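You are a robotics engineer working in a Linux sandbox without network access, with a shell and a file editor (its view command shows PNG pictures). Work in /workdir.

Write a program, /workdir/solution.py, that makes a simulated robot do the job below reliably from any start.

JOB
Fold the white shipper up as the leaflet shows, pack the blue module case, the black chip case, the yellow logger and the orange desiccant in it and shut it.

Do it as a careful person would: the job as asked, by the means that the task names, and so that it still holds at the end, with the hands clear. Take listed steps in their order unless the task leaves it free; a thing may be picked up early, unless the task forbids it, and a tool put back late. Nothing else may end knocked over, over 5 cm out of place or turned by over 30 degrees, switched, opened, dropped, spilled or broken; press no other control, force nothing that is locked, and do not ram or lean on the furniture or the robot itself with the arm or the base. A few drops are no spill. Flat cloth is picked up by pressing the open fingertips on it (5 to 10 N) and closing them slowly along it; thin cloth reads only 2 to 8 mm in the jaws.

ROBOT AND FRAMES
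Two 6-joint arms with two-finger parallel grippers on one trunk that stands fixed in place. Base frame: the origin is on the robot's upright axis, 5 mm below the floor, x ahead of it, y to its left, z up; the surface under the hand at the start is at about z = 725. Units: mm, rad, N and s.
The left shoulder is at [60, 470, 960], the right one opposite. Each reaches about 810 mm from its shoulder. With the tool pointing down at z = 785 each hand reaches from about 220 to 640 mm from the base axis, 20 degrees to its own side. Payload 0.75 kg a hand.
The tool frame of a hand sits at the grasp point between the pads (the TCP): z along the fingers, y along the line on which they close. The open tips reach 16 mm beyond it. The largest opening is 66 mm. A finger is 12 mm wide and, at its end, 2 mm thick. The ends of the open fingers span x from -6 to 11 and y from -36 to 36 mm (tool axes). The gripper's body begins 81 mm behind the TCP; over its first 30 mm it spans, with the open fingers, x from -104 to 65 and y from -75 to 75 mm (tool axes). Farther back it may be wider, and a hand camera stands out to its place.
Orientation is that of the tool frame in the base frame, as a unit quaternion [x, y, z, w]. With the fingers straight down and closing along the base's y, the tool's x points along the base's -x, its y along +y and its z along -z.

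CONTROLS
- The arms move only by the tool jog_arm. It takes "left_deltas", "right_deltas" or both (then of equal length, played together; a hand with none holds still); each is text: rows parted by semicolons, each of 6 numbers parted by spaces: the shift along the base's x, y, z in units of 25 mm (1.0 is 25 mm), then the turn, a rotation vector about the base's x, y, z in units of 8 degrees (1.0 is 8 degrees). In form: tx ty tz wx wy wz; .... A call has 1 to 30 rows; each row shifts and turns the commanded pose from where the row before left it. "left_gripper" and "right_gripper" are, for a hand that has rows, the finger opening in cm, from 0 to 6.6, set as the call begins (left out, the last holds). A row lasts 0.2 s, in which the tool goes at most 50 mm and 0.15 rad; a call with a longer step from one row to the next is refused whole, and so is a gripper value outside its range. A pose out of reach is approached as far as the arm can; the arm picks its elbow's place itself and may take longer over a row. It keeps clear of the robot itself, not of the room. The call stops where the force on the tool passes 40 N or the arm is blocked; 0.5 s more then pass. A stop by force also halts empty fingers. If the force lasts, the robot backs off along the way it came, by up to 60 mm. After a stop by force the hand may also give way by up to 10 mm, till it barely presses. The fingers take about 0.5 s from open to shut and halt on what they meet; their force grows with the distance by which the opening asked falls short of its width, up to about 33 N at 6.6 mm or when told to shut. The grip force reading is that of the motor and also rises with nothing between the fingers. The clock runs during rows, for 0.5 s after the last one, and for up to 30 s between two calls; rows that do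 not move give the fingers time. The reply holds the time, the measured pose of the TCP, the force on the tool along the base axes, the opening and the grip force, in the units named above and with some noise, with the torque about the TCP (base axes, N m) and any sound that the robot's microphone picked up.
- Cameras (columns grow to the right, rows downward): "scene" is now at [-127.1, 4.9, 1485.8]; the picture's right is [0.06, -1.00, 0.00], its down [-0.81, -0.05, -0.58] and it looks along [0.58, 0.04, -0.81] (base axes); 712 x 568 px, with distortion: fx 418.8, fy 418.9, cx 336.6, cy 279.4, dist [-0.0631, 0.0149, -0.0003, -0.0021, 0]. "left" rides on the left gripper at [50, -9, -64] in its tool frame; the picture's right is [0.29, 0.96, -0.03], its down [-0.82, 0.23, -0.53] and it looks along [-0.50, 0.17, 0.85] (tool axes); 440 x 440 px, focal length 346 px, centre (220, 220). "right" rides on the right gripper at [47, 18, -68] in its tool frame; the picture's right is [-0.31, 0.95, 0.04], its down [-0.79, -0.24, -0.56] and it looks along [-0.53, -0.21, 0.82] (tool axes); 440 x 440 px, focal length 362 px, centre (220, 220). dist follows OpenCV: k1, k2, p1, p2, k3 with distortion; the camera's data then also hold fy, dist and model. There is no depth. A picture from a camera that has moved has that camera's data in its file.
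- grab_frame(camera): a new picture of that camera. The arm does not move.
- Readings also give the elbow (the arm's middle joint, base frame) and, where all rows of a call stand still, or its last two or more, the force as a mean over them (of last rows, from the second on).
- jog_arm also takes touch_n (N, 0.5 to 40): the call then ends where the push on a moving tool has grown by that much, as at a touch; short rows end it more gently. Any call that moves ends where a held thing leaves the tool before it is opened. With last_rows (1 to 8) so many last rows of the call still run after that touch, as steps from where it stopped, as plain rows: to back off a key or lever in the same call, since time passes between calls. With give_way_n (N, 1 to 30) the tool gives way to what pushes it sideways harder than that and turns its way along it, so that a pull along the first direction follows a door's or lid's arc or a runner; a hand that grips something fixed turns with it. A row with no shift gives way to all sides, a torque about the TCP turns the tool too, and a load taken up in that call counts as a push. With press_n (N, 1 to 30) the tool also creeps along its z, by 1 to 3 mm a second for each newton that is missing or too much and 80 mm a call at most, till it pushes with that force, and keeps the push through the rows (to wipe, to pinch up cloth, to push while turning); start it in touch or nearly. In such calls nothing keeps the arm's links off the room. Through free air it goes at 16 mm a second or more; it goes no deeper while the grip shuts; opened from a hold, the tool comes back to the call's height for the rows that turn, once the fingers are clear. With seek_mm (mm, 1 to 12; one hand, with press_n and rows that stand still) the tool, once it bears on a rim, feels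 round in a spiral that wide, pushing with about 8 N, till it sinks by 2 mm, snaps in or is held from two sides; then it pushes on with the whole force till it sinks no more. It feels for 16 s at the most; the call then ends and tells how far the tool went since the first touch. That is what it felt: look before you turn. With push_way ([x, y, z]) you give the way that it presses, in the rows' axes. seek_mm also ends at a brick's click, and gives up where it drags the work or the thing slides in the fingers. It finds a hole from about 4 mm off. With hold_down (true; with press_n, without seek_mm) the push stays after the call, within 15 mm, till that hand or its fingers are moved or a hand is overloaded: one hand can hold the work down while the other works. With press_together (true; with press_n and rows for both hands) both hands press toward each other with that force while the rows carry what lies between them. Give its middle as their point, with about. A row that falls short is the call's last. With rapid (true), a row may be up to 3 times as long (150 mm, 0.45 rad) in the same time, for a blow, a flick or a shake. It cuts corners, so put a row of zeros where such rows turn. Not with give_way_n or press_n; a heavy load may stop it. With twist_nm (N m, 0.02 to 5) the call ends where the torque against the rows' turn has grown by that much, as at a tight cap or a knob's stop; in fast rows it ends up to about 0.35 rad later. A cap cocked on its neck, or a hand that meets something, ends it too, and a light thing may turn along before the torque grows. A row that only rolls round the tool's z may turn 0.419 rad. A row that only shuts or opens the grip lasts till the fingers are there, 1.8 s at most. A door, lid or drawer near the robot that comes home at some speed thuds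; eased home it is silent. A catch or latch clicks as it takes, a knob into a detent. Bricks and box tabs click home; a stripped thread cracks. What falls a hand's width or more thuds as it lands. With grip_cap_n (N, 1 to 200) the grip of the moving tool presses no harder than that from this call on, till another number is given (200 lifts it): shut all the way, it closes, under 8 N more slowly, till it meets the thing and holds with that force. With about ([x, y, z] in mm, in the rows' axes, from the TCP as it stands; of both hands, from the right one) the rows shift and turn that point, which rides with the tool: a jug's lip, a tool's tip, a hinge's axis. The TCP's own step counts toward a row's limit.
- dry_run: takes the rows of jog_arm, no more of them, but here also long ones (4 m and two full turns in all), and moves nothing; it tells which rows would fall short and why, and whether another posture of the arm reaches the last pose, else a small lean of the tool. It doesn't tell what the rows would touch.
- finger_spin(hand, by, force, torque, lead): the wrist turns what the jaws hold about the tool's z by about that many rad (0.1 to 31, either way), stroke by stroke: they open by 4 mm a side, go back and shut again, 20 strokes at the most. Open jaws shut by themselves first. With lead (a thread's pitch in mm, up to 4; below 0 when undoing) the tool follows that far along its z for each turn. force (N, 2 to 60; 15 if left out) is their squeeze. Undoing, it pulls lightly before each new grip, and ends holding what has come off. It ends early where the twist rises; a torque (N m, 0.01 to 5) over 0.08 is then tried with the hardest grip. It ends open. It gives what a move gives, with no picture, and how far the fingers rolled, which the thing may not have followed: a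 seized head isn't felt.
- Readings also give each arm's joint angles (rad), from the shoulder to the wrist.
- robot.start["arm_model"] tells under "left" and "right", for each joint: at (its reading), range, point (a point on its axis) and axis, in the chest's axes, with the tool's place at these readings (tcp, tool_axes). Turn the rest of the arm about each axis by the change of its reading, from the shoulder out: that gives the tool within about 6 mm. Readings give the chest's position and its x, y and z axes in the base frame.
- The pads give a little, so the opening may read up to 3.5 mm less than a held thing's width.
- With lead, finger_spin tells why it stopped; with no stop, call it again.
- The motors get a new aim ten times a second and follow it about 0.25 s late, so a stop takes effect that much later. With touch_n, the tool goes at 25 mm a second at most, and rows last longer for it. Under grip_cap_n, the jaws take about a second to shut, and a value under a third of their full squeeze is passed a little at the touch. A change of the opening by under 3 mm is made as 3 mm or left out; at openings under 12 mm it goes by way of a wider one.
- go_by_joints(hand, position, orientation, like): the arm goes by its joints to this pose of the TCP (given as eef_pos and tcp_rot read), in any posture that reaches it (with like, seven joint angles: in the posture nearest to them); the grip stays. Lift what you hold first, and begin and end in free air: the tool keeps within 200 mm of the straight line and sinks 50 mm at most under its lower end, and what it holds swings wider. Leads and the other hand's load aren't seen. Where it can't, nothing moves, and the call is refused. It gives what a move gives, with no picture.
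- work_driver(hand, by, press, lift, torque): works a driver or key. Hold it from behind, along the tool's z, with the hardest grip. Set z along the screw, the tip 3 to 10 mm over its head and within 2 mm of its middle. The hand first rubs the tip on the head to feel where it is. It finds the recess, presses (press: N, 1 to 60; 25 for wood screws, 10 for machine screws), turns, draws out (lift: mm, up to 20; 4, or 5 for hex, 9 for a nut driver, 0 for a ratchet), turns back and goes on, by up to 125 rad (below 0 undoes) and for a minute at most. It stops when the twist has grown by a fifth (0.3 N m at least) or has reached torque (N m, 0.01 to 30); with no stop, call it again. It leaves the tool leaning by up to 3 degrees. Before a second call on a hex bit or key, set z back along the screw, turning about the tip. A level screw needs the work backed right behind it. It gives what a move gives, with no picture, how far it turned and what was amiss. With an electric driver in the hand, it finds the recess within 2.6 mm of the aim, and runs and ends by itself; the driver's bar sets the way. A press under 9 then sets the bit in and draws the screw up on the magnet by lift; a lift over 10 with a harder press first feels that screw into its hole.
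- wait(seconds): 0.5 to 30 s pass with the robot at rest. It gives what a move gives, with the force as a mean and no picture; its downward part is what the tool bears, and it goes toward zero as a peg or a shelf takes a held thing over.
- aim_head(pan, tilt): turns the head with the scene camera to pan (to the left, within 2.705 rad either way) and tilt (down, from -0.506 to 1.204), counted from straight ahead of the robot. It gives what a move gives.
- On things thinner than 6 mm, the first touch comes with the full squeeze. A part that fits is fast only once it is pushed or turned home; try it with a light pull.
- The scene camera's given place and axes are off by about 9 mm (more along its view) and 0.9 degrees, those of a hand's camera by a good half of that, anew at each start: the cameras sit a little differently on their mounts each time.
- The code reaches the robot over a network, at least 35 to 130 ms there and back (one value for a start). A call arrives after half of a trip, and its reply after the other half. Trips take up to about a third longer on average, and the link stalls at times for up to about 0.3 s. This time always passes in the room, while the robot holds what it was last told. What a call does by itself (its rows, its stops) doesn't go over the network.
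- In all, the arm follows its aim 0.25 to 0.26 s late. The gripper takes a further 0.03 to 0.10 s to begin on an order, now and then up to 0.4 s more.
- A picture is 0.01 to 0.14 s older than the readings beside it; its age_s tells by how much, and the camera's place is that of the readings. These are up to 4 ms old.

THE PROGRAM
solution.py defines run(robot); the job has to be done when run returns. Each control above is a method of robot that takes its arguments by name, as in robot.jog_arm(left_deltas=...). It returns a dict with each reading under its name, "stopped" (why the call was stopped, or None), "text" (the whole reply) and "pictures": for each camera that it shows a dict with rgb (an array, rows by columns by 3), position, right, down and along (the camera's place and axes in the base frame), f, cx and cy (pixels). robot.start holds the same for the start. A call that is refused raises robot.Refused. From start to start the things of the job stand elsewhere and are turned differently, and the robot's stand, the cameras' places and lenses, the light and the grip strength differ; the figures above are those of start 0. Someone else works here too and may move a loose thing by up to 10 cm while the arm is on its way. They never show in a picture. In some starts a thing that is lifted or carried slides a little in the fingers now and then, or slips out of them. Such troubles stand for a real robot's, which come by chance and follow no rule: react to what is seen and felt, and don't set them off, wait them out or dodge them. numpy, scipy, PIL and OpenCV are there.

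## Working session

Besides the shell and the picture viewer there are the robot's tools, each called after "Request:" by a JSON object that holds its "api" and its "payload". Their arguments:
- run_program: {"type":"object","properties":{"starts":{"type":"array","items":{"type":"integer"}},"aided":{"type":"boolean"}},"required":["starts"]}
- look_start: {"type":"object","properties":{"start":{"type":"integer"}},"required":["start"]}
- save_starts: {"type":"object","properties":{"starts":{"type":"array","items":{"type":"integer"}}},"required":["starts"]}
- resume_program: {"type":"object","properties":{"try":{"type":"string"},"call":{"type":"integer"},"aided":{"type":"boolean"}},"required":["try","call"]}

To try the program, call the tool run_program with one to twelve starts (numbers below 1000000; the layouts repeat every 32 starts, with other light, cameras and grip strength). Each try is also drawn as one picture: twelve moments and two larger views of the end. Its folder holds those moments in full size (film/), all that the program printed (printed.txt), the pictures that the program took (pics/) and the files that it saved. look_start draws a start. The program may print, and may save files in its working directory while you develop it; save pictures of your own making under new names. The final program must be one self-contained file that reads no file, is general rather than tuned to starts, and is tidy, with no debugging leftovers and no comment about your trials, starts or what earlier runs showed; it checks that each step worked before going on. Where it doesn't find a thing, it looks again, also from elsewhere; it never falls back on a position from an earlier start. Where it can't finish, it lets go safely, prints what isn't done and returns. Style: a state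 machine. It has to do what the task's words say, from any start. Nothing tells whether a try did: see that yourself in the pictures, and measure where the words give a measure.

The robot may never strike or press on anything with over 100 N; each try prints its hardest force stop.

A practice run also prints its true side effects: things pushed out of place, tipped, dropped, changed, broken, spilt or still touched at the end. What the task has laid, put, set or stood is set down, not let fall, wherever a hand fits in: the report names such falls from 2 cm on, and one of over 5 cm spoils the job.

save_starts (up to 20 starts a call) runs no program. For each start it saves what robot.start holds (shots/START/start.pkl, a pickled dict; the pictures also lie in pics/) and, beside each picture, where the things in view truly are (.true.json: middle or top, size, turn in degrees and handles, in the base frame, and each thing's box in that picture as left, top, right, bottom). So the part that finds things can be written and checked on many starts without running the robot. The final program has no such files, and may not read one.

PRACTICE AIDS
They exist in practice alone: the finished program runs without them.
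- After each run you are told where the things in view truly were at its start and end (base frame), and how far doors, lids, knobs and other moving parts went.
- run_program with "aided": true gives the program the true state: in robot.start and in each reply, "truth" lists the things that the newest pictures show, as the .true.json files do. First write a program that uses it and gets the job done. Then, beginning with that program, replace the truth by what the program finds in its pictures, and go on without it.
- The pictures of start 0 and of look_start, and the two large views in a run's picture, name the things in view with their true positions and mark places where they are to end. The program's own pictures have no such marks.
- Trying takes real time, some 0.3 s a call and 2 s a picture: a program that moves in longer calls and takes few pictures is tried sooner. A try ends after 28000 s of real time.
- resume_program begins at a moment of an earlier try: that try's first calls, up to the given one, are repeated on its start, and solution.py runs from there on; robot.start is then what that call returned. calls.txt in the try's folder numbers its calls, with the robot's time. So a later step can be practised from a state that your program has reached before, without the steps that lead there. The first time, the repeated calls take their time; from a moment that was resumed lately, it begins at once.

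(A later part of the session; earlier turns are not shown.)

View /workdir/v/a.png

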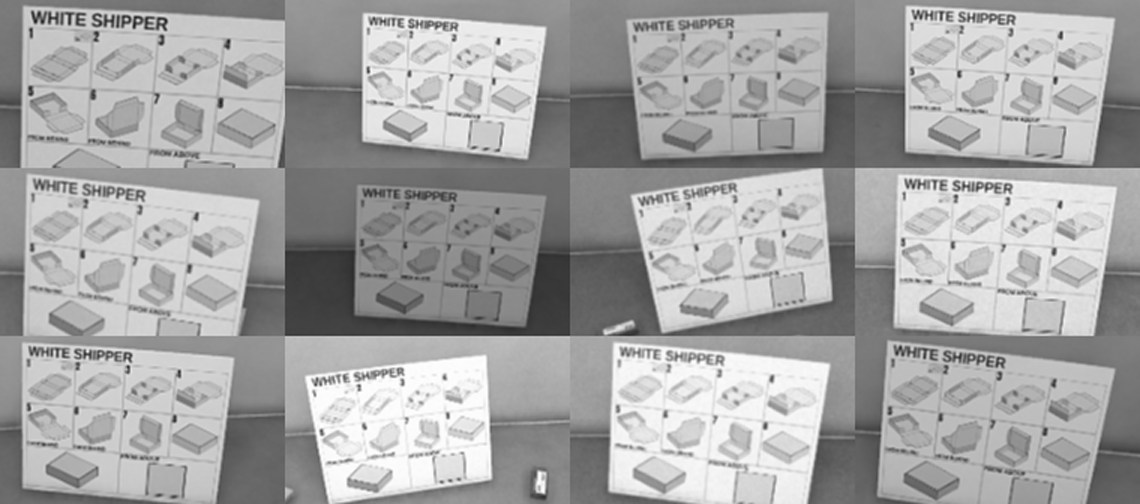

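Request:
{"api": "run_program", "payload": {"starts": [149,151,152,153,154,158,159,138,155,156], "aided": false}}

```text
start 149: the program ran to its end; ended at 1430 s after 561 calls; force stops 0; side effects: none; picture: runs/129_start149/film.png
truly, at the start (base frame, mm): white shipper middle [342.0, -85.0, 712.0], turned -14.0 degrees; blue module case middle [327.0, -444.0, 719.0], turned 81.0 degrees; white shipper inside top [342.0, -83.0, 714.0], turned -14.0 degrees; black chip case middle [612.0, 337.0, 719.0], turned 59.0 degrees; yellow logger middle [388.0, 456.0, 719.0], turned -38.0 degrees; orange desiccant middle [427.0, -358.0, 721.0], turned 166.0 degrees; white shipper wall top middle [307.0, -219.0, 712.0], turned to -0.0 degrees (shut 90.0, open 0.0); white shipper front wall middle [314.0, -192.0, 712.0], turned to -0.0 degrees (shut 90.0, open 0.0); white shipper inner wall middle [301.0, -246.0, 712.0], turned to -0.0 degrees (shut 90.0, open 0.0); white shipper right front ear middle [436.0, -225.0, 712.0], turned to -0.0 degrees (shut 90.0, open 0.0); white shipper left lid wing middle [284.0, 158.0, 712.0], turned to 0.0 degrees (shut 90.0, open 0.0); white shipper right side middle [464.0, -116.0, 712.0], turned to 0.0 degrees (shut 90.0, open 0.0); white shipper lid middle [395.0, 126.0, 712.0], turned to 0.0 degrees (shut 90.0, open 0.0); white shipper left back ear middle [247.0, 54.0, 712.0], turned to 0.0 degrees (shut 90.0, open 0.0); white shipper back wall middle [369.0, 23.0, 712.0], turned to -0.0 degrees (shut 90.0, open 0.0); white shipper lid flap middle [420.0, 224.0, 712.0], turned to 0.0 degrees (shut 90.0, open 0.0)
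truly, at the end (base frame, mm): yellow logger middle [348.0, 33.0, 722.0], turned -2.0 degrees
truly, parts that move: white shipper wall top turns from 90 (shut) to 0 (open) degrees: -0 at the start, -1.2 to 91.7 on the way, 91.5 at the end; white shipper front wall turns from 90 (shut) to 0 (open) degrees: -0 at the start, -0 to 93 on the way, 89.4 at the end; white shipper inner wall turns from 90 (shut) to 0 (open) degrees: -0 at the start, -0 to 113.2 on the way, 87.7 at the end; white shipper right front ear turns from 90 (shut) to 0 (open) degrees: -0 at the start, -27.2 to 132.1 on the way, 89.6 at the end; white shipper left lid wing turns from 90 (shut) to 0 (open) degrees: 0 at the start, 0 to 149.4 on the way, 89.1 at the end; white shipper right side turns from 90 (shut) to 0 (open) degrees: 0 at the start, 0 to 146 on the way, 89.6 at the end; white shipper lid turns from 90 (shut) to 0 (open) degrees: 0 at the start, -11.9 to 94.7 on the way, 94.7 at the end; white shipper left back ear turns from 90 (shut) to 0 (open) degrees: 0 at the start, -27.9 to 148.7 on the way, 89.4 at the end

start 151: the program ran to its end; ended at 1408 s after 567 calls; force stops 0; side effects: none; picture: runs/129_start151/film.png
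truly, at the start (base frame, mm): white shipper middle [385.0, 71.0, 720.0], turned 34.0 degrees; blue module case middle [339.0, 432.0, 727.0], turned 139.0 degrees; white shipper inside top [384.0, 72.0, 722.0], turned 34.0 degrees; black chip case middle [504.0, 344.0, 727.0], turned 3.0 degrees; yellow logger middle [429.0, -239.0, 727.0], turned -167.0 degrees; orange desiccant middle [511.0, -370.0, 729.0], turned -121.0 degrees; white shipper back wall middle [322.0, 163.0, 720.0], turned to -0.0 degrees (shut 90.0, open 0.0); white shipper right back ear middle [426.0, 233.0, 720.0], turned to 0.0 degrees (shut 90.0, open 0.0); white shipper lid middle [262.0, 250.0, 720.0], turned to -0.0 degrees (shut 90.0, open 0.0); white shipper right lid wing middle [356.0, 318.0, 720.0], turned to 0.0 degrees (shut 90.0, open 0.0); white shipper right side middle [489.0, 142.0, 720.0], turned to 0.0 degrees (shut 90.0, open 0.0); white shipper left front ear middle [344.0, -93.0, 720.0], turned to -0.0 degrees (shut 90.0, open 0.0); white shipper left back ear middle [218.0, 92.0, 720.0], turned to 0.0 degrees (shut 90.0, open 0.0); white shipper left side middle [280.0, 0.0, 720.0], turned to 0.0 degrees (shut 90.0, open 0.0); white shipper lid flap middle [205.0, 334.0, 720.0], turned to 0.0 degrees (shut 90.0, open 0.0); white shipper front wall middle [447.0, -21.0, 720.0], turned to -0.0 degrees (shut 90.0, open 0.0)
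truly, at the end (base frame, mm): black chip case middle [348.0, -40.0, 730.0], turned 179.0 degrees
truly, parts that move: white shipper back wall turns from 90 (shut) to 0 (open) degrees: -0 at the start, -0.2 to 90.5 on the way, 87.5 at the end; white shipper right back ear turns from 90 (shut) to 0 (open) degrees: 0 at the start, -9.9 to 148.7 on the way, 89.4 at the end; white shipper lid turns from 90 (shut) to 0 (open) degrees: -0 at the start, -13.2 to 93.7 on the way, 93.7 at the end; white shipper right lid wing turns from 90 (shut) to 0 (open) degrees: 0 at the start, 0 to 147.8 on the way, 88 at the end; white shipper right side turns from 90 (shut) to 0 (open) degrees: 0 at the start, 0 to 144.2 on the way, 89.6 at the end; white shipper left front ear turns from 90 (shut) to 0 (open) degrees: -0 at the start, -39.5 to 133.2 on the way, 89.6 at the end; white shipper left back ear turns from 90 (shut) to 0 (open) degrees: 0 at the start, -39.4 to 151.5 on the way, 89.4 at the end; white shipper left side turns from 90 (shut) to 0 (open) degrees: 0 at the start, 0 to 149.3 on the way, 89.6 at the end

start 152: the program ran to its end; ended at 1404 s after 582 calls; force stops 0; side effects: none; picture: runs/129_start152/film.png
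truly, at the start (base frame, mm): white shipper middle [446.0, -45.0, 729.0], turned 29.0 degrees; blue module case middle [638.0, -345.0, 735.0], turned -96.0 degrees; white shipper inside top [446.0, -43.0, 730.0], turned 29.0 degrees; black chip case middle [341.0, 336.0, 736.0], turned 79.0 degrees; yellow logger middle [447.0, 322.0, 737.0], turned 45.0 degrees; orange desiccant middle [490.0, -316.0, 737.0], turned 87.0 degrees; white shipper left front ear middle [391.0, -204.0, 729.0], turned to -0.0 degrees (shut 90.0, open 0.0); white shipper left side middle [336.0, -106.0, 729.0], turned to 0.0 degrees (shut 90.0, open 0.0); white shipper lid middle [340.0, 145.0, 729.0], turned to 0.0 degrees (shut 90.0, open 0.0); white shipper back wall middle [392.0, 53.0, 729.0], turned to -0.0 degrees (shut 90.0, open 0.0); white shipper left lid wing middle [237.0, 91.0, 729.0], turned to 0.0 degrees (shut 90.0, open 0.0); white shipper front wall middle [501.0, -142.0, 729.0], turned to -0.0 degrees (shut 90.0, open 0.0); white shipper wall top middle [514.0, -166.0, 729.0], turned to -0.0 degrees (shut 90.0, open 0.0); white shipper inner wall middle [528.0, -190.0, 729.0], turned to -0.0 degrees (shut 90.0, open 0.0); white shipper lid flap middle [291.0, 234.0, 729.0], turned to 0.0 degrees (shut 90.0, open 0.0); white shipper left back ear middle [282.0, -9.0, 729.0], turned to 0.0 degrees (shut 90.0, open 0.0)
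truly, at the end (base frame, mm): yellow logger middle [350.0, 33.0, 740.0], turned -2.0 degrees
truly, parts that move: white shipper left front ear turns from 90 (shut) to 0 (open) degrees: -0 at the start, -28.3 to 132.8 on the way, 89.6 at the end; white shipper left side turns from 90 (shut) to 0 (open) degrees: 0 at the start, 0 to 147 on the way, 89.6 at the end; white shipper lid turns from 90 (shut) to 0 (open) degrees: 0 at the start, -5.2 to 93.5 on the way, 93.5 at the end; white shipper back wall turns from 90 (shut) to 0 (open) degrees: -0 at the start, -0.3 to 90.5 on the way, 87.5 at the end; white shipper left lid wing turns from 90 (shut) to 0 (open) degrees: 0 at the start, 0 to 147.6 on the way, 87.9 at the end; white shipper front wall turns from 90 (shut) to 0 (open) degrees: -0 at the start, -0.3 to 92.4 on the way, 89.4 at the end; white shipper wall top turns from 90 (shut) to 0 (open) degrees: -0 at the start, -0.7 to 90.9 on the way, 90.6 at the end; white shipper inner wall turns from 90 (shut) to 0 (open) degrees: -0 at the start, -0 to 117.2 on the way, 88.6 at the end
pack: the black chip case is not in the jaws

start 153: the program ran to its end; ended at 1478 s after 608 calls; force stops 0; side effects: none; picture: runs/129_start153/film.png
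truly, at the start (base frame, mm): white shipper middle [391.0, -28.0, 725.0], turned 13.0 degrees; blue module case middle [657.0, 345.0, 732.0], turned -41.0 degrees; white shipper inside top [391.0, -27.0, 726.0], turned 13.0 degrees; black chip case middle [405.0, 405.0, 732.0], turned -6.0 degrees; yellow logger middle [496.0, -498.0, 731.0], turned 40.0 degrees; orange desiccant middle [348.0, -404.0, 733.0], turned -66.0 degrees; white shipper lid middle [344.0, 184.0, 725.0], turned to 0.0 degrees (shut 90.0, open 0.0); white shipper right lid wing middle [457.0, 212.0, 725.0], turned to 0.0 degrees (shut 90.0, open 0.0); white shipper back wall middle [367.0, 80.0, 725.0], turned to -0.0 degrees (shut 90.0, open 0.0); white shipper right back ear middle [490.0, 107.0, 725.0], turned to 0.0 degrees (shut 90.0, open 0.0); white shipper lid flap middle [322.0, 283.0, 725.0], turned to 0.0 degrees (shut 90.0, open 0.0); white shipper left lid wing middle [230.0, 162.0, 725.0], turned to 0.0 degrees (shut 90.0, open 0.0); white shipper inner wall middle [427.0, -191.0, 725.0], turned to -0.0 degrees (shut 90.0, open 0.0); white shipper wall top middle [421.0, -164.0, 725.0], turned to -0.0 degrees (shut 90.0, open 0.0); white shipper left front ear middle [292.0, -166.0, 725.0], turned to -0.0 degrees (shut 90.0, open 0.0); white shipper front wall middle [415.0, -137.0, 725.0], turned to -0.0 degrees (shut 90.0, open 0.0)
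truly, at the end (base frame, mm): black chip case middle [349.0, -37.0, 735.0], turned -3.0 degrees
truly, parts that move: white shipper lid turns from 90 (shut) to 0 (open) degrees: 0 at the start, -17.4 to 94 on the way, 94 at the end; white shipper right lid wing turns from 90 (shut) to 0 (open) degrees: 0 at the start, 0 to 146.2 on the way, 87.9 at the end; white shipper back wall turns from 90 (shut) to 0 (open) degrees: -0 at the start, -0.2 to 90.5 on the way, 87.9 at the end; white shipper right back ear turns from 90 (shut) to 0 (open) degrees: 0 at the start, -68.2 to 150.2 on the way, 89.5 at the end; white shipper lid flap turns from 90 (shut) to 0 (open) degrees: 0 at the start, -17.6 to 121.6 on the way, 85.8 at the end; white shipper left lid wing turns from 90 (shut) to 0 (open) degrees: 0 at the start, 0 to 150.8 on the way, 90.1 at the end; white shipper inner wall turns from 90 (shut) to 0 (open) degrees: -0 at the start, -0 to 123.1 on the way, 90.3 at the end; white shipper wall top turns from 90 (shut) to 0 (open) degrees: -0 at the start, -1.4 to 90.4 on the way, 88.9 at the end
front_wall: the front wall does not come up

start 154: the program ran to its end; ended at 1317 s after 530 calls; force stops 0; side effects: none; picture: runs/129_start154/film.png
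truly, at the start (base frame, mm): white shipper middle [337.0, -16.0, 728.0], turned 10.0 degrees; blue module case middle [603.0, -467.0, 736.0], turned -39.0 degrees; white shipper inside top [336.0, -15.0, 730.0], turned 10.0 degrees; black chip case middle [376.0, -478.0, 736.0], turned 31.0 degrees; yellow logger middle [337.0, 382.0, 736.0], turned 5.0 degrees; orange desiccant middle [468.0, 352.0, 736.0], turned 9.0 degrees; white shipper back wall middle [318.0, 93.0, 728.0], turned to -0.0 degrees (shut 90.0, open 0.0); white shipper wall top middle [360.0, -154.0, 728.0], turned to -0.0 degrees (shut 90.0, open 0.0); white shipper inner wall middle [365.0, -181.0, 728.0], turned to -0.0 degrees (shut 90.0, open 0.0); white shipper lid middle [300.0, 198.0, 728.0], turned to 0.0 degrees (shut 90.0, open 0.0); white shipper front wall middle [356.0, -126.0, 728.0], turned to -0.0 degrees (shut 90.0, open 0.0); white shipper right back ear middle [442.0, 114.0, 728.0], turned to 0.0 degrees (shut 90.0, open 0.0); white shipper left front ear middle [232.0, -149.0, 728.0], turned to -0.0 degrees (shut 90.0, open 0.0); white shipper right lid wing middle [414.0, 220.0, 728.0], turned to 0.0 degrees (shut 90.0, open 0.0); white shipper right side middle [461.0, 5.0, 728.0], turned to 0.0 degrees (shut 90.0, open 0.0); white shipper left side middle [212.0, -38.0, 728.0], turned to 0.0 degrees (shut 90.0, open 0.0)
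truly, at the end (base frame, mm): yellow logger middle [429.0, 34.0, 739.0], turned -179.0 degrees
truly, parts that move: white shipper back wall turns from 90 (shut) to 0 (open) degrees: -0 at the start, -0.6 to 90.5 on the way, 87.5 at the end; white shipper wall top turns from 90 (shut) to 0 (open) degrees: -0 at the start, -0.5 to 91.1 on the way, 89.8 at the end; white shipper inner wall turns from 90 (shut) to 0 (open) degrees: -0 at the start, -0 to 119.8 on the way, 89.4 at the end; white shipper lid turns from 90 (shut) to 0 (open) degrees: 0 at the start, -10.8 to 94.1 on the way, 94.1 at the end; white shipper front wall turns from 90 (shut) to 0 (open) degrees: -0 at the start, -0.3 to 92.7 on the way, 89.4 at the end; white shipper right back ear turns from 90 (shut) to 0 (open) degrees: 0 at the start, -20.9 to 148.8 on the way, 89.4 at the end; white shipper left front ear turns from 90 (shut) to 0 (open) degrees: -0 at the start, -27.9 to 133.3 on the way, 89.6 at the end; white shipper right lid wing turns from 90 (shut) to 0 (open) degrees: 0 at the start, -0.1 to 150.4 on the way, 89.5 at the end

start 158: the program ran to its end; ended at 1352 s after 547 calls; force stops 0; side effects: none; picture: runs/129_start158/film.png
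truly, at the start (base frame, mm): white shipper middle [366.0, 39.0, 713.0], turned 8.0 degrees; blue module case middle [462.0, 389.0, 721.0], turned -144.0 degrees; white shipper inside top [366.0, 41.0, 715.0], turned 8.0 degrees; black chip case middle [319.0, 477.0, 721.0], turned -40.0 degrees; yellow logger middle [528.0, -296.0, 721.0], turned 8.0 degrees; orange desiccant middle [396.0, -344.0, 722.0], turned -172.0 degrees; white shipper right lid wing middle [449.0, 274.0, 713.0], turned to 0.0 degrees (shut 90.0, open 0.0); white shipper front wall middle [382.0, -71.0, 713.0], turned to -0.0 degrees (shut 90.0, open 0.0); white shipper wall top middle [386.0, -99.0, 713.0], turned to -0.0 degrees (shut 90.0, open 0.0); white shipper inner wall middle [390.0, -126.0, 713.0], turned to -0.0 degrees (shut 90.0, open 0.0); white shipper left front ear middle [258.0, -90.0, 713.0], turned to -0.0 degrees (shut 90.0, open 0.0); white shipper lid middle [335.0, 254.0, 713.0], turned to 0.0 degrees (shut 90.0, open 0.0); white shipper lid flap middle [320.0, 354.0, 713.0], turned to 0.0 degrees (shut 90.0, open 0.0); white shipper right back ear middle [475.0, 167.0, 713.0], turned to 0.0 degrees (shut 90.0, open 0.0); white shipper left side middle [241.0, 21.0, 713.0], turned to 0.0 degrees (shut 90.0, open 0.0); white shipper right front ear middle [507.0, -54.0, 713.0], turned to -0.0 degrees (shut 90.0, open 0.0)
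truly, at the end (base frame, mm): black chip case middle [351.0, -31.0, 724.0], turned 1.0 degrees
truly, parts that move: white shipper right lid wing turns from 90 (shut) to 0 (open) degrees: 0 at the start, 0 to 154 on the way, 91.8 at the end; white shipper front wall turns from 90 (shut) to 0 (open) degrees: -0 at the start, -0.2 to 92.4 on the way, 90.5 at the end; white shipper wall top turns from 90 (shut) to 0 (open) degrees: -0 at the start, -0.7 to 91.5 on the way, 91 at the end; white shipper inner wall turns from 90 (shut) to 0 (open) degrees: -0 at the start, -0 to 116.9 on the way, 88.1 at the end; white shipper left front ear turns from 90 (shut) to 0 (open) degrees: -0 at the start, -28.9 to 131.2 on the way, 89.6 at the end; white shipper lid turns from 90 (shut) to 0 (open) degrees: 0 at the start, -0.5 to 94.2 on the way, 94.2 at the end; white shipper lid flap turns from 90 (shut) to 0 (open) degrees: 0 at the start, -19.5 to 121.5 on the way, 85.5 at the end; white shipper right back ear turns from 90 (shut) to 0 (open) degrees: 0 at the start, -37.1 to 165 on the way, 92.6 at the end

start 159: the program ran to its end; ended at 1636 s after 655 calls; force stops 0; side effects: none; picture: runs/129_start159/film.png
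truly, at the start (base frame, mm): white shipper middle [421.0, -91.0, 726.0], turned -2.0 degrees; blue module case middle [675.0, -244.0, 733.0], turned -153.0 degrees; white shipper inside top [421.0, -89.0, 728.0], turned -2.0 degrees; black chip case middle [318.0, 312.0, 734.0], turned 100.0 degrees; yellow logger middle [567.0, -301.0, 734.0], turned -22.0 degrees; orange desiccant middle [606.0, 277.0, 734.0], turned 31.0 degrees; white shipper left lid wing middle [313.0, 133.0, 726.0], turned to 0.0 degrees (shut 90.0, open 0.0); white shipper left back ear middle [299.0, 24.0, 726.0], turned to 0.0 degrees (shut 90.0, open 0.0); white shipper lid middle [429.0, 126.0, 726.0], turned to 0.0 degrees (shut 90.0, open 0.0); white shipper lid flap middle [432.0, 227.0, 726.0], turned to 0.0 degrees (shut 90.0, open 0.0); white shipper back wall middle [425.0, 20.0, 726.0], turned to -0.0 degrees (shut 90.0, open 0.0); white shipper left side middle [295.0, -87.0, 726.0], turned to 0.0 degrees (shut 90.0, open 0.0); white shipper right lid wing middle [545.0, 125.0, 726.0], turned to 0.0 degrees (shut 90.0, open 0.0); white shipper right back ear middle [551.0, 15.0, 726.0], turned to 0.0 degrees (shut 90.0, open 0.0); white shipper right side middle [547.0, -95.0, 726.0], turned to 0.0 degrees (shut 90.0, open 0.0); white shipper left front ear middle [291.0, -199.0, 726.0], turned to -0.0 degrees (shut 90.0, open 0.0)
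truly, at the end (base frame, mm): black chip case middle [433.0, 28.0, 737.0], turned 179.0 degrees
truly, parts that move: white shipper left lid wing turns from 90 (shut) to 0 (open) degrees: 0 at the start, -0.1 to 151.7 on the way, 90.1 at the end; white shipper left back ear turns from 90 (shut) to 0 (open) degrees: 0 at the start, -27.9 to 148.2 on the way, 89.4 at the end; white shipper lid turns from 90 (shut) to 0 (open) degrees: 0 at the start, -14 to 94.7 on the way, 94.7 at the end; white shipper lid flap turns from 90 (shut) to 0 (open) degrees: 0 at the start, -16.5 to 122.2 on the way, 85 at the end; white shipper back wall turns from 90 (shut) to 0 (open) degrees: -0 at the start, -0.3 to 90.5 on the way, 87.6 at the end; white shipper left side turns from 90 (shut) to 0 (open) degrees: 0 at the start, 0 to 146.7 on the way, 89.6 at the end; white shipper right lid wing turns from 90 (shut) to 0 (open) degrees: 0 at the start, 0 to 157.4 on the way, 93.4 at the end; white shipper right back ear turns from 90 (shut) to 0 (open) degrees: 0 at the start, -11.7 to 164.7 on the way, 89.5 at the end

start 138: the program ran to its end; ended at 1335 s after 539 calls; force stops 0; side effects: none; picture: runs/129_start138/film.png
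truly, at the start (base frame, mm): white shipper middle [477.0, 22.0, 716.0], turned 179.0 degrees; blue module case middle [531.0, 472.0, 723.0], turned 70.0 degrees; white shipper inside top [477.0, 20.0, 717.0], turned 179.0 degrees; black chip case middle [321.0, -405.0, 723.0], turned -74.0 degrees; yellow logger middle [259.0, -496.0, 723.0], turned -22.0 degrees; orange desiccant middle [506.0, 309.0, 724.0], turned 175.0 degrees; white shipper right front ear middle [353.0, 136.0, 716.0], turned to -0.0 degrees (shut 90.0, open 0.0); white shipper right side middle [351.0, 24.0, 716.0], turned to 0.0 degrees (shut 90.0, open 0.0); white shipper right lid wing middle [357.0, -197.0, 716.0], turned to 0.0 degrees (shut 90.0, open 0.0); white shipper front wall middle [479.0, 133.0, 716.0], turned to -0.0 degrees (shut 90.0, open 0.0); white shipper wall top middle [479.0, 161.0, 716.0], turned to -0.0 degrees (shut 90.0, open 0.0); white shipper inner wall middle [480.0, 188.0, 716.0], turned to -0.0 degrees (shut 90.0, open 0.0); white shipper lid middle [473.0, -196.0, 716.0], turned to 0.0 degrees (shut 90.0, open 0.0); white shipper right back ear middle [349.0, -87.0, 716.0], turned to 0.0 degrees (shut 90.0, open 0.0); white shipper lid flap middle [471.0, -297.0, 716.0], turned to 0.0 degrees (shut 90.0, open 0.0); white shipper back wall middle [475.0, -90.0, 716.0], turned to -0.0 degrees (shut 90.0, open 0.0)
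truly, at the end (base frame, mm): orange desiccant middle [337.0, 39.0, 727.0], turned -157.0 degrees
truly, parts that move: white shipper right front ear turns from 90 (shut) to 0 (open) degrees: -0 at the start, -27.9 to 133.4 on the way, 89.6 at the end; white shipper right side turns from 90 (shut) to 0 (open) degrees: 0 at the start, 0 to 146.6 on the way, 89.7 at the end; white shipper right lid wing turns from 90 (shut) to 0 (open) degrees: 0 at the start, 0 to 149.4 on the way, 89.1 at the end; white shipper front wall turns from 90 (shut) to 0 (open) degrees: -0 at the start, -0.1 to 92.7 on the way, 89.4 at the end; white shipper wall top turns from 90 (shut) to 0 (open) degrees: -0 at the start, -0.6 to 91.4 on the way, 89.8 at the end; white shipper inner wall turns from 90 (shut) to 0 (open) degrees: -0 at the start, -0 to 119.8 on the way, 89.4 at the end; white shipper lid turns from 90 (shut) to 0 (open) degrees: 0 at the start, -10.9 to 92.9 on the way, 92.9 at the end; white shipper right back ear turns from 90 (shut) to 0 (open) degrees: 0 at the start, -27.9 to 156.4 on the way, 89.4 at the end

start 155: the program ran to its end; ended at 1521 s after 643 calls; force stops 0; side effects: none; picture: runs/129_start155/film.png
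truly, at the start (base frame, mm): white shipper middle [399.0, 141.0, 720.0], turned 143.0 degrees; blue module case middle [477.0, 390.0, 727.0], turned 20.0 degrees; white shipper inside top [398.0, 139.0, 722.0], turned 143.0 degrees; black chip case middle [350.0, 388.0, 727.0], turned -94.0 degrees; yellow logger middle [456.0, -342.0, 728.0], turned -169.0 degrees; orange desiccant middle [302.0, -281.0, 729.0], turned -94.0 degrees; white shipper right front ear middle [366.0, 306.0, 720.0], turned to -0.0 degrees (shut 90.0, open 0.0); white shipper wall top middle [483.0, 252.0, 720.0], turned to -0.0 degrees (shut 90.0, open 0.0); white shipper front wall middle [466.0, 230.0, 720.0], turned to -0.0 degrees (shut 90.0, open 0.0); white shipper inner wall middle [499.0, 274.0, 720.0], turned to -0.0 degrees (shut 90.0, open 0.0); white shipper left lid wing middle [361.0, -105.0, 720.0], turned to 0.0 degrees (shut 90.0, open 0.0); white shipper right side middle [298.0, 216.0, 720.0], turned to 0.0 degrees (shut 90.0, open 0.0); white shipper lid middle [270.0, -33.0, 720.0], turned to -0.0 degrees (shut 90.0, open 0.0); white shipper left back ear middle [434.0, -23.0, 720.0], turned to 0.0 degrees (shut 90.0, open 0.0); white shipper back wall middle [333.0, 52.0, 720.0], turned to -0.0 degrees (shut 90.0, open 0.0); white shipper lid flap middle [209.0, -115.0, 720.0], turned to 0.0 degrees (shut 90.0, open 0.0)
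truly, at the end (base frame, mm): black chip case middle [347.0, -28.0, 730.0], turned 179.0 degrees
truly, parts that move: white shipper right front ear turns from 90 (shut) to 0 (open) degrees: -0 at the start, -27.9 to 131.3 on the way, 89.6 at the end; white shipper wall top turns from 90 (shut) to 0 (open) degrees: -0 at the start, -1.1 to 90.9 on the way, 89.2 at the end; white shipper front wall turns from 90 (shut) to 0 (open) degrees: -0 at the start, -0.1 to 93 on the way, 89.4 at the end; white shipper inner wall turns from 90 (shut) to 0 (open) degrees: -0 at the start, -0 to 121.8 on the way, 90 at the end; white shipper left lid wing turns from 90 (shut) to 0 (open) degrees: 0 at the start, -0.3 to 149.1 on the way, 88.9 at the end; white shipper right side turns from 90 (shut) to 0 (open) degrees: 0 at the start, 0 to 146.9 on the way, 89.6 at the end; white shipper lid turns from 90 (shut) to 0 (open) degrees: -0 at the start, -15.3 to 93.7 on the way, 93.7 at the end; white shipper left back ear turns from 90 (shut) to 0 (open) degrees: 0 at the start, -12.5 to 167.8 on the way, 96 at the end
pack: the black chip case is not in the jaws

start 156: the program ran to its end; ended at 1498 s after 622 calls; force stops 0; side effects: none; picture: runs/129_start156/film.png
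truly, at the start (base frame, mm): white shipper middle [393.0, -98.0, 719.0], turned 176.0 degrees; blue module case middle [408.0, -508.0, 725.0], turned 18.0 degrees; white shipper inside top [392.0, -100.0, 720.0], turned 176.0 degrees; black chip case middle [249.0, -550.0, 727.0], turned -149.0 degrees; yellow logger middle [555.0, 170.0, 727.0], turned 21.0 degrees; orange desiccant middle [337.0, 196.0, 727.0], turned 62.0 degrees; white shipper wall top middle [401.0, 41.0, 719.0], turned to -0.0 degrees (shut 90.0, open 0.0); white shipper lid middle [379.0, -315.0, 719.0], turned to 0.0 degrees (shut 90.0, open 0.0); white shipper front wall middle [400.0, 13.0, 719.0], turned to -0.0 degrees (shut 90.0, open 0.0); white shipper inner wall middle [403.0, 68.0, 719.0], turned to -0.0 degrees (shut 90.0, open 0.0); white shipper right front ear middle [274.0, 22.0, 719.0], turned to -0.0 degrees (shut 90.0, open 0.0); white shipper lid flap middle [372.0, -416.0, 719.0], turned to 0.0 degrees (shut 90.0, open 0.0); white shipper right lid wing middle [263.0, -311.0, 719.0], turned to 0.0 degrees (shut 90.0, open 0.0); white shipper left lid wing middle [494.0, -325.0, 719.0], turned to 0.0 degrees (shut 90.0, open 0.0); white shipper right side middle [267.0, -90.0, 719.0], turned to 0.0 degrees (shut 90.0, open 0.0); white shipper back wall middle [385.0, -209.0, 719.0], turned to -0.0 degrees (shut 90.0, open 0.0)
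truly, at the end (base frame, mm): yellow logger middle [425.0, 39.0, 730.0], turned 1.0 degrees
truly, parts that move: white shipper wall top turns from 90 (shut) to 0 (open) degrees: -0 at the start, -0 to 91.7 on the way, 90.3 at the end; white shipper lid turns from 90 (shut) to 0 (open) degrees: 0 at the start, -15.4 to 92.9 on the way, 92.9 at the end; white shipper front wall turns from 90 (shut) to 0 (open) degrees: -0 at the start, -0.1 to 92.5 on the way, 89.4 at the end; white shipper inner wall turns from 90 (shut) to 0 (open) degrees: -0 at the start, -0 to 117.1 on the way, 88.8 at the end; white shipper right front ear turns from 90 (shut) to 0 (open) degrees: -0 at the start, -27.9 to 133.2 on the way, 89.6 at the end; white shipper lid flap turns from 90 (shut) to 0 (open) degrees: 0 at the start, -18.2 to 122.2 on the way, 86.9 at the end; white shipper right lid wing turns from 90 (shut) to 0 (open) degrees: 0 at the start, 0 to 149.3 on the way, 88.9 at the end; white shipper left lid wing turns from 90 (shut) to 0 (open) degrees: 0 at the start, 0 to 153.1 on the way, 91 at the end
pack: the black chip case is not in the jaws
pack: the yellow logger is not in the jaws
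```

```bash
cd /workdir; for d in runs/129_*; do echo "== $d"; cut -c1-150 $d/printed.txt | head -12; done
```

```text
== runs/129_start138
== runs/129_start149
== runs/129_start151
== runs/129_start152
pack: the black chip case is not in the jaws
== runs/129_start153
front_wall: the front wall does not come up
== runs/129_start154
== runs/129_start155
pack: the black chip case is not in the jaws
== runs/129_start156
pack: the black chip case is not in the jaws
pack: the yellow logger is not in the jaws
== runs/129_start158
== runs/129_start159
```

```bash
cd /workdir; cmp prog.py solution.py && echo same; cat fin.sh; ./fin.sh 129; ls -la v/a.png
```

```text
same
#!/bin/bash
# fin.sh RUN : v/a.png with, for each start, the packed shipper and the end
cd /workdir; python3 - $1 <<'P'
import sys,glob,cv2,numpy as np
T=[]
for d in sorted(glob.glob(f'runs/{sys.argv[1]}_*')):
    P=sorted(glob.glob(d+'/pics/*scene.png'),key=lambda f:int(f.split('/')[-1].split('_')[0]))
    e=cv2.imread(P[-1]);H,W=e.shape[:2];h=cv2.cvtColor(e,cv2.COLOR_BGR2HSV)
    m=((h[...,0]>100)&(h[...,0]<135)&(h[...,1]>60)&(h[...,2]>60));m[:,:W//2-90]=m[:,W//2+90:]=0;m[:H//2-70]=m[H//2+90:]=0
    y,x=[int(c.mean()) for c in np.nonzero(m)] if m.sum()>30 else (H//2,W//2)
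    t=np.vstack([cv2.resize(cv2.imread(p)[y-55:y+65,x-70:x+70],(210,180),interpolation=cv2.INTER_CUBIC) for p in (P[-4],P[-1])])
    cv2.putText(t,d.split('start')[1],(3,14),0,.5,(0,0,255),1,cv2.LINE_AA);T.append(t)
n=(len(T)+1)//2 if len(T)>6 else len(T);T+=[T[0]*0]*(-len(T)%n)
cv2.imwrite('v/a.png',np.vstack([np.hstack(T[i:i+n]) for i in range(0,len(T),n)]))
P
-rw-r--r-- 1 agent agent 1134388 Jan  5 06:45 v/a.png
```

View /workdir/v/a.png

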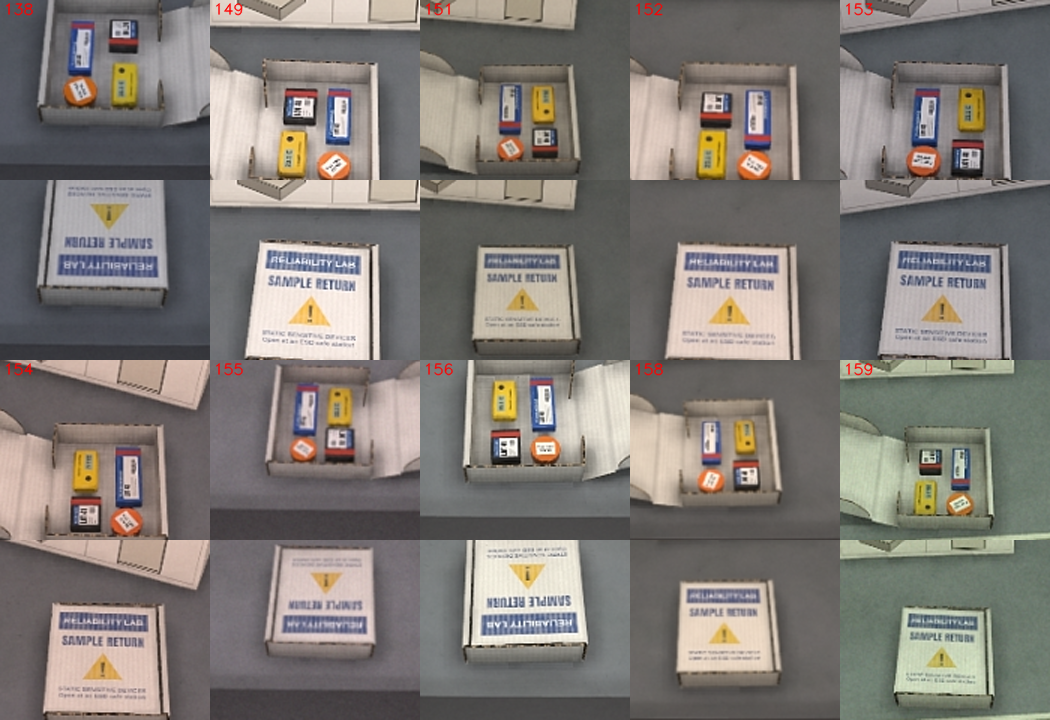

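```bash
cd /workdir; ls runs | grep '^129'; for s in 152 155 156 153; do d=$(ls -d runs/129_*start$s*); echo == $d; cat $d/printed.txt | head -20; ls $d; done; grep -n "not in the jaws" -B32 -A12 solution.py | head -150
```

```text
129_start138
129_start149
129_start151
129_start152
129_start153
129_start154
129_start155
129_start156
129_start158
129_start159
== runs/129_start152
pack: the black chip case is not in the jaws
calls.txt
film
film.png
pics
printed.txt
solution.py
== runs/129_start155
pack: the black chip case is not in the jaws
calls.txt
film
film.png
pics
printed.txt
solution.py
== runs/129_start156
pack: the black chip case is not in the jaws
pack: the yellow logger is not in the jaws
calls.txt
film
film.png
pics
printed.txt
solution.py
== runs/129_start153
front_wall: the front wall does not come up
calls.txt
film
film.png
pics
printed.txt
solution.py
1464-                self.rig.rest(arm, place=(*place, 1000))
1465-            else:
1466-                self.rig.park(arm)
1467-            view = arm.view()
1468-        for name, item in list(self.items.items()):
1469-            slot = apply(inv(self.box.frame), item.place)[:2]
1470-            if np.all(np.abs(slot) < (82, 64)):
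1471-                self.packed[self.items.pop(name).name] = slot
1472-
1473-    def transfer(self, name, goals):
1474-        """Looks at an item closely, takes it and sets it down at one of the goals."""
1475-        item, arms = self.items[name], list(self.rig.arms.values())
1476-        obstacles = np.vstack([self.box.cloud()] + [item_cloud(other) for other in self.items.values()
1477-                                                    if other.name != name])
1478-        self.rig.obstacles = obstacles
1479-        arm, pick, drop = plan_transfer(arms, item, goals, obstacles)
1480-        for _ in range(3):
1481-            arm.travel(over(pick), grip=OPEN)
1482-            item = find_item(arm.view(), name, item.place[2], item.place[:2], (140, 140), 0.6)
1483-            if item is None:
1484-                raise Setback(f'the {name} is no longer there')
1485-            before, (_, pick, drop) = pick, plan_transfer([arm], item, goals, obstacles)
1486-            if norm(pick[:3, 3] - before[:3, 3]) < 14 and norm(turn_between(before, pick)) < 0.4:
1487-                break
1488-        length, width = item.size
1489-        load = [corners([-length / 2, length / 2 + 7], [-width / 2, width / 2], [-14, 8])]
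1490-        arm.go(pick @ shift(z=-45), grip=width + 16)
1491-        arm.land(pick)
1492-        for step in (lambda: arm.stay(3, grip=0, cap=20), lambda: arm.rise(8, step=4),
1493-                     lambda: arm.carry(shift(z=8) @ drop, load)):
1494-            step()
1495-            if abs(arm.width + 1.5 - width) > 10:
1496:                raise Setback(f'the {name} is not in the jaws')
1497-        arm.land(shift(z=-1) @ drop)
1498-        arm.stay(2, grip=arm.width + 9)
1499-        arm.go(arm.aim @ shift(z=-25), step=6)
1500-        arm.rise(50, cap=FULL_GRIP)
1501-
1502-# ---------------------------------------------------------------- the job
1503-
1504-SIDES, FRONT_EARS, BACK_EARS, WINGS = ([f'{end} {name}' for end in ENDS]
1505-                                       for name in ('side', 'front ear', 'back ear', 'wing'))
1506-LOCKED = {'front wall': 90, 'wall top': 90, 'inner wall': 90, 'far front ear': 90, 'near front ear': 90,
1507-          'far side': 90, 'near side': 90}
1508-STEPS = {'sides': 'the sides are not folded up', 'ears': 'the ears are not folded in',
```

```bash
cd /workdir; for s in 152 155 156; do echo == $s; wc -l runs/129_start$s/calls.txt; grep -n "grip_cap_n\": *20\b\|grip_cap_n=20\b\|cap_n.: 20[,.}]" runs/129_start$s/calls.txt | cut -c1-160 | head -20; done; sed -n 300,304p runs/129_start152/calls.txt | cut -c1-300; grep -n -i "left the\|leaves\|slip\|thud" runs/129_start15[256]/calls.txt | cut -c1-250 | head
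```

```text
== 152
582 runs/129_start152/calls.txt
== 155
643 runs/129_start155/calls.txt
== 156
622 runs/129_start156/calls.txt
300 725.0 s go_by_joints
301 726.3 s go_by_joints
302 728.5 s jog_arm
303 729.4 s jog_arm
304 730.8 s jog_arm
```

```bash
cd /workdir; for s in 152 155 156; do echo == $s; ls runs/129_start$s/pics | grep png | tr '\n' ' ' | sed 's/.png//g' | tail -c 900; echo; grep -v -E "^[0-9]+ [0-9.]+ s (jog_arm|go_by_joints|aim_head|grab_frame|dry_run|wait)$" runs/129_start$s/calls.txt | cut -c1-200 | tail -20; done; cat mont.py | head -30
```

```text
== 152
ft 019_left 021_left 024_left 026_left 029_left 031_left 034_left 036_left 043_right 046_right 048_right 051_right 053_right 056_right 058_right 061_right 063_right 066_right 068_right 071_right 075_scene 077_scene 079_left 093_scene 095_left 108_scene 110_scene 113_scene 126_scene 129_scene 141_scene 144_scene 159_scene 162_scene 177_scene 179_scene 183_scene 219_scene 221_scene 225_scene 244_scene 246_scene 250_scene 271_scene 274_scene 288_scene 291_scene 305_scene 307_scene 311_scene 320_scene 361_scene 363_scene 365_scene 372_scene 375_scene 388_scene 389_scene 391_scene 397_scene 407_scene 418_scene 420_scene 426_scene 447_scene 449_scene 477_scene 479_scene 485_scene 497_scene 499_scene 501_scene 508_scene 510_scene 517_scene 519_scene 521_right 532_scene 534_right 545_scene 547_left 564_scene 566_scene 568_scene 570_left 583_scene 585_left 596_scene 598_scene 604_scene 625_scene 
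== 155
ight 054_right 056_right 059_right 061_right 064_right 066_right 069_right 072_right 076_scene 078_scene 080_left 094_scene 096_left 109_scene 111_right 124_scene 126_right 139_scene 141_scene 144_scene 157_scene 160_scene 175_scene 178_scene 193_scene 195_scene 197_scene 199_scene 206_scene 208_scene 215_scene 217_scene 224_scene 226_scene 230_scene 262_scene 264_scene 268_scene 287_scene 289_scene 293_scene 314_scene 317_scene 331_scene 334_scene 348_scene 350_scene 354_scene 363_scene 408_scene 410_scene 412_scene 419_scene 422_scene 435_scene 436_scene 438_scene 444_scene 454_scene 456_scene 462_scene 472_scene 483_scene 485_scene 491_scene 512_scene 514_scene 545_scene 547_scene 553_scene 565_scene 567_scene 569_scene 576_scene 578_scene 580_left 591_scene 593_right 604_scene 606_left 628_scene 630_scene 632_scene 634_left 645_scene 647_right 659_scene 661_scene 667_scene 687_scene 
== 156
left 042_right 045_right 047_right 050_right 052_right 055_right 058_right 060_right 063_right 065_right 068_right 070_right 074_scene 076_scene 078_left 092_scene 094_left 107_scene 109_scene 112_scene 125_scene 128_scene 143_scene 146_scene 161_scene 163_scene 167_scene 201_scene 203_scene 207_scene 226_scene 228_scene 232_scene 253_scene 256_scene 270_scene 272_scene 276_scene 285_scene 328_scene 330_scene 332_scene 339_scene 342_scene 355_scene 358_scene 371_scene 372_scene 374_scene 380_scene 390_scene 392_scene 398_scene 408_scene 419_scene 421_scene 427_scene 448_scene 450_scene 477_scene 479_scene 485_scene 497_scene 499_scene 501_scene 508_scene 510_scene 517_scene 519_scene 521_right 532_scene 534_left 545_scene 547_right 549_right 572_scene 574_scene 576_scene 578_right 581_right 593_scene 595_left 617_scene 619_scene 621_scene 623_left 634_scene 636_scene 642_scene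 663_scene 
#!/usr/bin/env python3
"""mont.py out cols size files... : montage (file may be name:x0,y0,x1,y1)"""
import sys,cv2,numpy as np,os
out,cols,size=sys.argv[1],int(sys.argv[2]),int(sys.argv[3])
ims=[]
for f in sys.argv[4:]:
    crop=None
    if ':' in f: f,c=f.split(':'); crop=list(map(int,c.split(',')))
    a=cv2.imread(f)
    if crop: a=a[crop[1]:crop[3],crop[0]:crop[2]]
    s=size/a.shape[1]; a=cv2.resize(a,None,fx=s,fy=s,interpolation=cv2.INTER_CUBIC if s>1 else cv2.INTER_AREA)
    cv2.putText(a,os.path.basename(f)[:-4],(3,14),0,.5,(0,0,255),1,cv2.LINE_AA); ims.append(a)
rows=[]
for i in range(0,len(ims),cols):
    r=ims[i:i+cols]; H=max(a.shape[0] for a in r); R=np.zeros((H,cols*size,3),np.uint8)
    for j,a in enumerate(r): R[:a.shape[0],j*size:j*size+a.shape[1]]=a[:,:size]
    rows.append(R)
cv2.imwrite('/workdir/v/'+out+'.png',np.vstack(rows))
```

```bash
cd /workdir; C=130,130,560,470; P=runs/129_start; ./mont.py b 4 330 ${P}152/pics/545_scene.png:$C ${P}152/pics/547_left.png ${P}152/pics/564_scene.png:$C ${P}152/pics/570_left.png ${P}155/pics/604_scene.png:$C ${P}155/pics/606_left.png ${P}155/pics/628_scene.png:$C ${P}155/pics/634_left.png ${P}156/pics/545_scene.png:$C ${P}156/pics/549_right.png ${P}156/pics/572_scene.png:$C ${P}156/pics/581_right.png ${P}156/pics/593_scene.png:$C ${P}156/pics/595_left.png ${P}156/pics/617_scene.png:$C ${P}156/pics/623_left.png; for s in 152 155 156; do echo == $s; tail -130 runs/129_start$s/calls.txt | awk '{printf "%s:%s ", $1, substr($4,1,2)}'; echo; done
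```

```text
== 152
453:jo 454:jo 455:gr 456:jo 457:gr 458:jo 459:gr 460:jo 461:jo 462:jo 463:jo 464:jo 465:jo 466:gr 467:jo 468:gr 469:jo 470:jo 471:jo 472:jo 473:jo 474:jo 475:gr 476:jo 477:gr 478:jo 479:gr 480:jo 481:jo 482:jo 483:jo 484:jo 485:jo 486:jo 487:jo 488:jo 489:jo 490:gr 491:jo 492:gr 493:jo 494:jo 495:jo 496:jo 497:jo 498:jo 499:jo 500:jo 501:jo 502:jo 503:gr 504:jo 505:gr 506:jo 507:jo 508:jo 509:go 510:jo 511:go 512:jo 513:go 514:jo 515:go 516:jo 517:go 518:jo 519:go 520:jo 521:jo 522:gr 523:jo 524:gr 525:jo 526:gr 527:jo 528:gr 529:jo 530:jo 531:jo 532:jo 533:jo 534:jo 535:jo 536:jo 537:jo 538:jo 539:jo 540:jo 541:gr 542:jo 543:gr 544:jo 545:jo 546:jo 547:jo 548:jo 549:jo 550:jo 551:jo 552:jo 553:jo 554:gr 555:jo 556:gr 557:jo 558:jo 559:jo 560:jo 561:jo 562:gr 563:jo 564:jo 565:jo 566:jo 567:jo 568:jo 569:jo 570:jo 571:jo 572:jo 573:jo 574:jo 575:jo 576:jo 577:wa 578:jo 579:jo 580:jo 581:wa 582:gr 
== 155
514:wa 515:jo 516:jo 517:jo 518:jo 519:jo 520:jo 521:gr 522:jo 523:gr 524:jo 525:gr 526:jo 527:jo 528:jo 529:jo 530:jo 531:jo 532:gr 533:jo 534:gr 535:jo 536:gr 537:jo 538:jo 539:jo 540:jo 541:jo 542:jo 543:jo 544:jo 545:jo 546:jo 547:gr 548:jo 549:gr 550:jo 551:jo 552:jo 553:jo 554:jo 555:jo 556:jo 557:jo 558:jo 559:jo 560:gr 561:jo 562:gr 563:jo 564:jo 565:jo 566:jo 567:jo 568:go 569:go 570:jo 571:go 572:jo 573:go 574:jo 575:go 576:jo 577:go 578:jo 579:go 580:jo 581:go 582:jo 583:jo 584:gr 585:jo 586:gr 587:jo 588:gr 589:jo 590:gr 591:jo 592:jo 593:jo 594:jo 595:jo 596:jo 597:jo 598:jo 599:jo 600:jo 601:gr 602:jo 603:gr 604:jo 605:jo 606:jo 607:jo 608:jo 609:jo 610:jo 611:jo 612:jo 613:jo 614:jo 615:gr 616:jo 617:gr 618:jo 619:jo 620:jo 621:jo 622:jo 623:gr 624:jo 625:jo 626:jo 627:jo 628:jo 629:jo 630:jo 631:jo 632:jo 633:jo 634:jo 635:jo 636:jo 637:jo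 638:wa 639:jo 640:jo 641:jo 642:wa 643:gr 
== 156
493:jo 494:gr 495:jo 496:jo 497:jo 498:jo 499:jo 500:jo 501:jo 502:jo 503:jo 504:jo 505:gr 506:jo 507:gr 508:jo 509:gr 510:jo 511:jo 512:jo 513:jo 514:jo 515:go 516:go 517:jo 518:jo 519:go 520:jo 521:go 522:jo 523:go 524:jo 525:go 526:jo 527:go 528:jo 529:go 530:jo 531:jo 532:gr 533:jo 534:gr 535:jo 536:gr 537:jo 538:gr 539:jo 540:jo 541:gr 542:jo 543:jo 544:jo 545:jo 546:jo 547:jo 548:jo 549:jo 550:jo 551:jo 552:jo 553:gr 554:jo 555:gr 556:jo 557:jo 558:jo 559:jo 560:jo 561:go 562:go 563:jo 564:go 565:jo 566:go 567:jo 568:go 569:jo 570:go 571:jo 572:go 573:jo 574:go 575:jo 576:jo 577:gr 578:jo 579:gr 580:jo 581:gr 582:jo 583:gr 584:jo 585:jo 586:jo 587:jo 588:jo 589:jo 590:jo 591:jo 592:jo 593:jo 594:gr 595:jo 596:gr 597:jo 598:jo 599:jo 600:jo 601:jo 602:gr 603:jo 604:jo 605:jo 606:jo 607:jo 608:jo 609:jo 610:jo 611:jo 612:jo 613:jo 614:jo 615:jo 616:jo 617:wa 618:jo 619:jo 620:jo 621:wa 622:gr 
```

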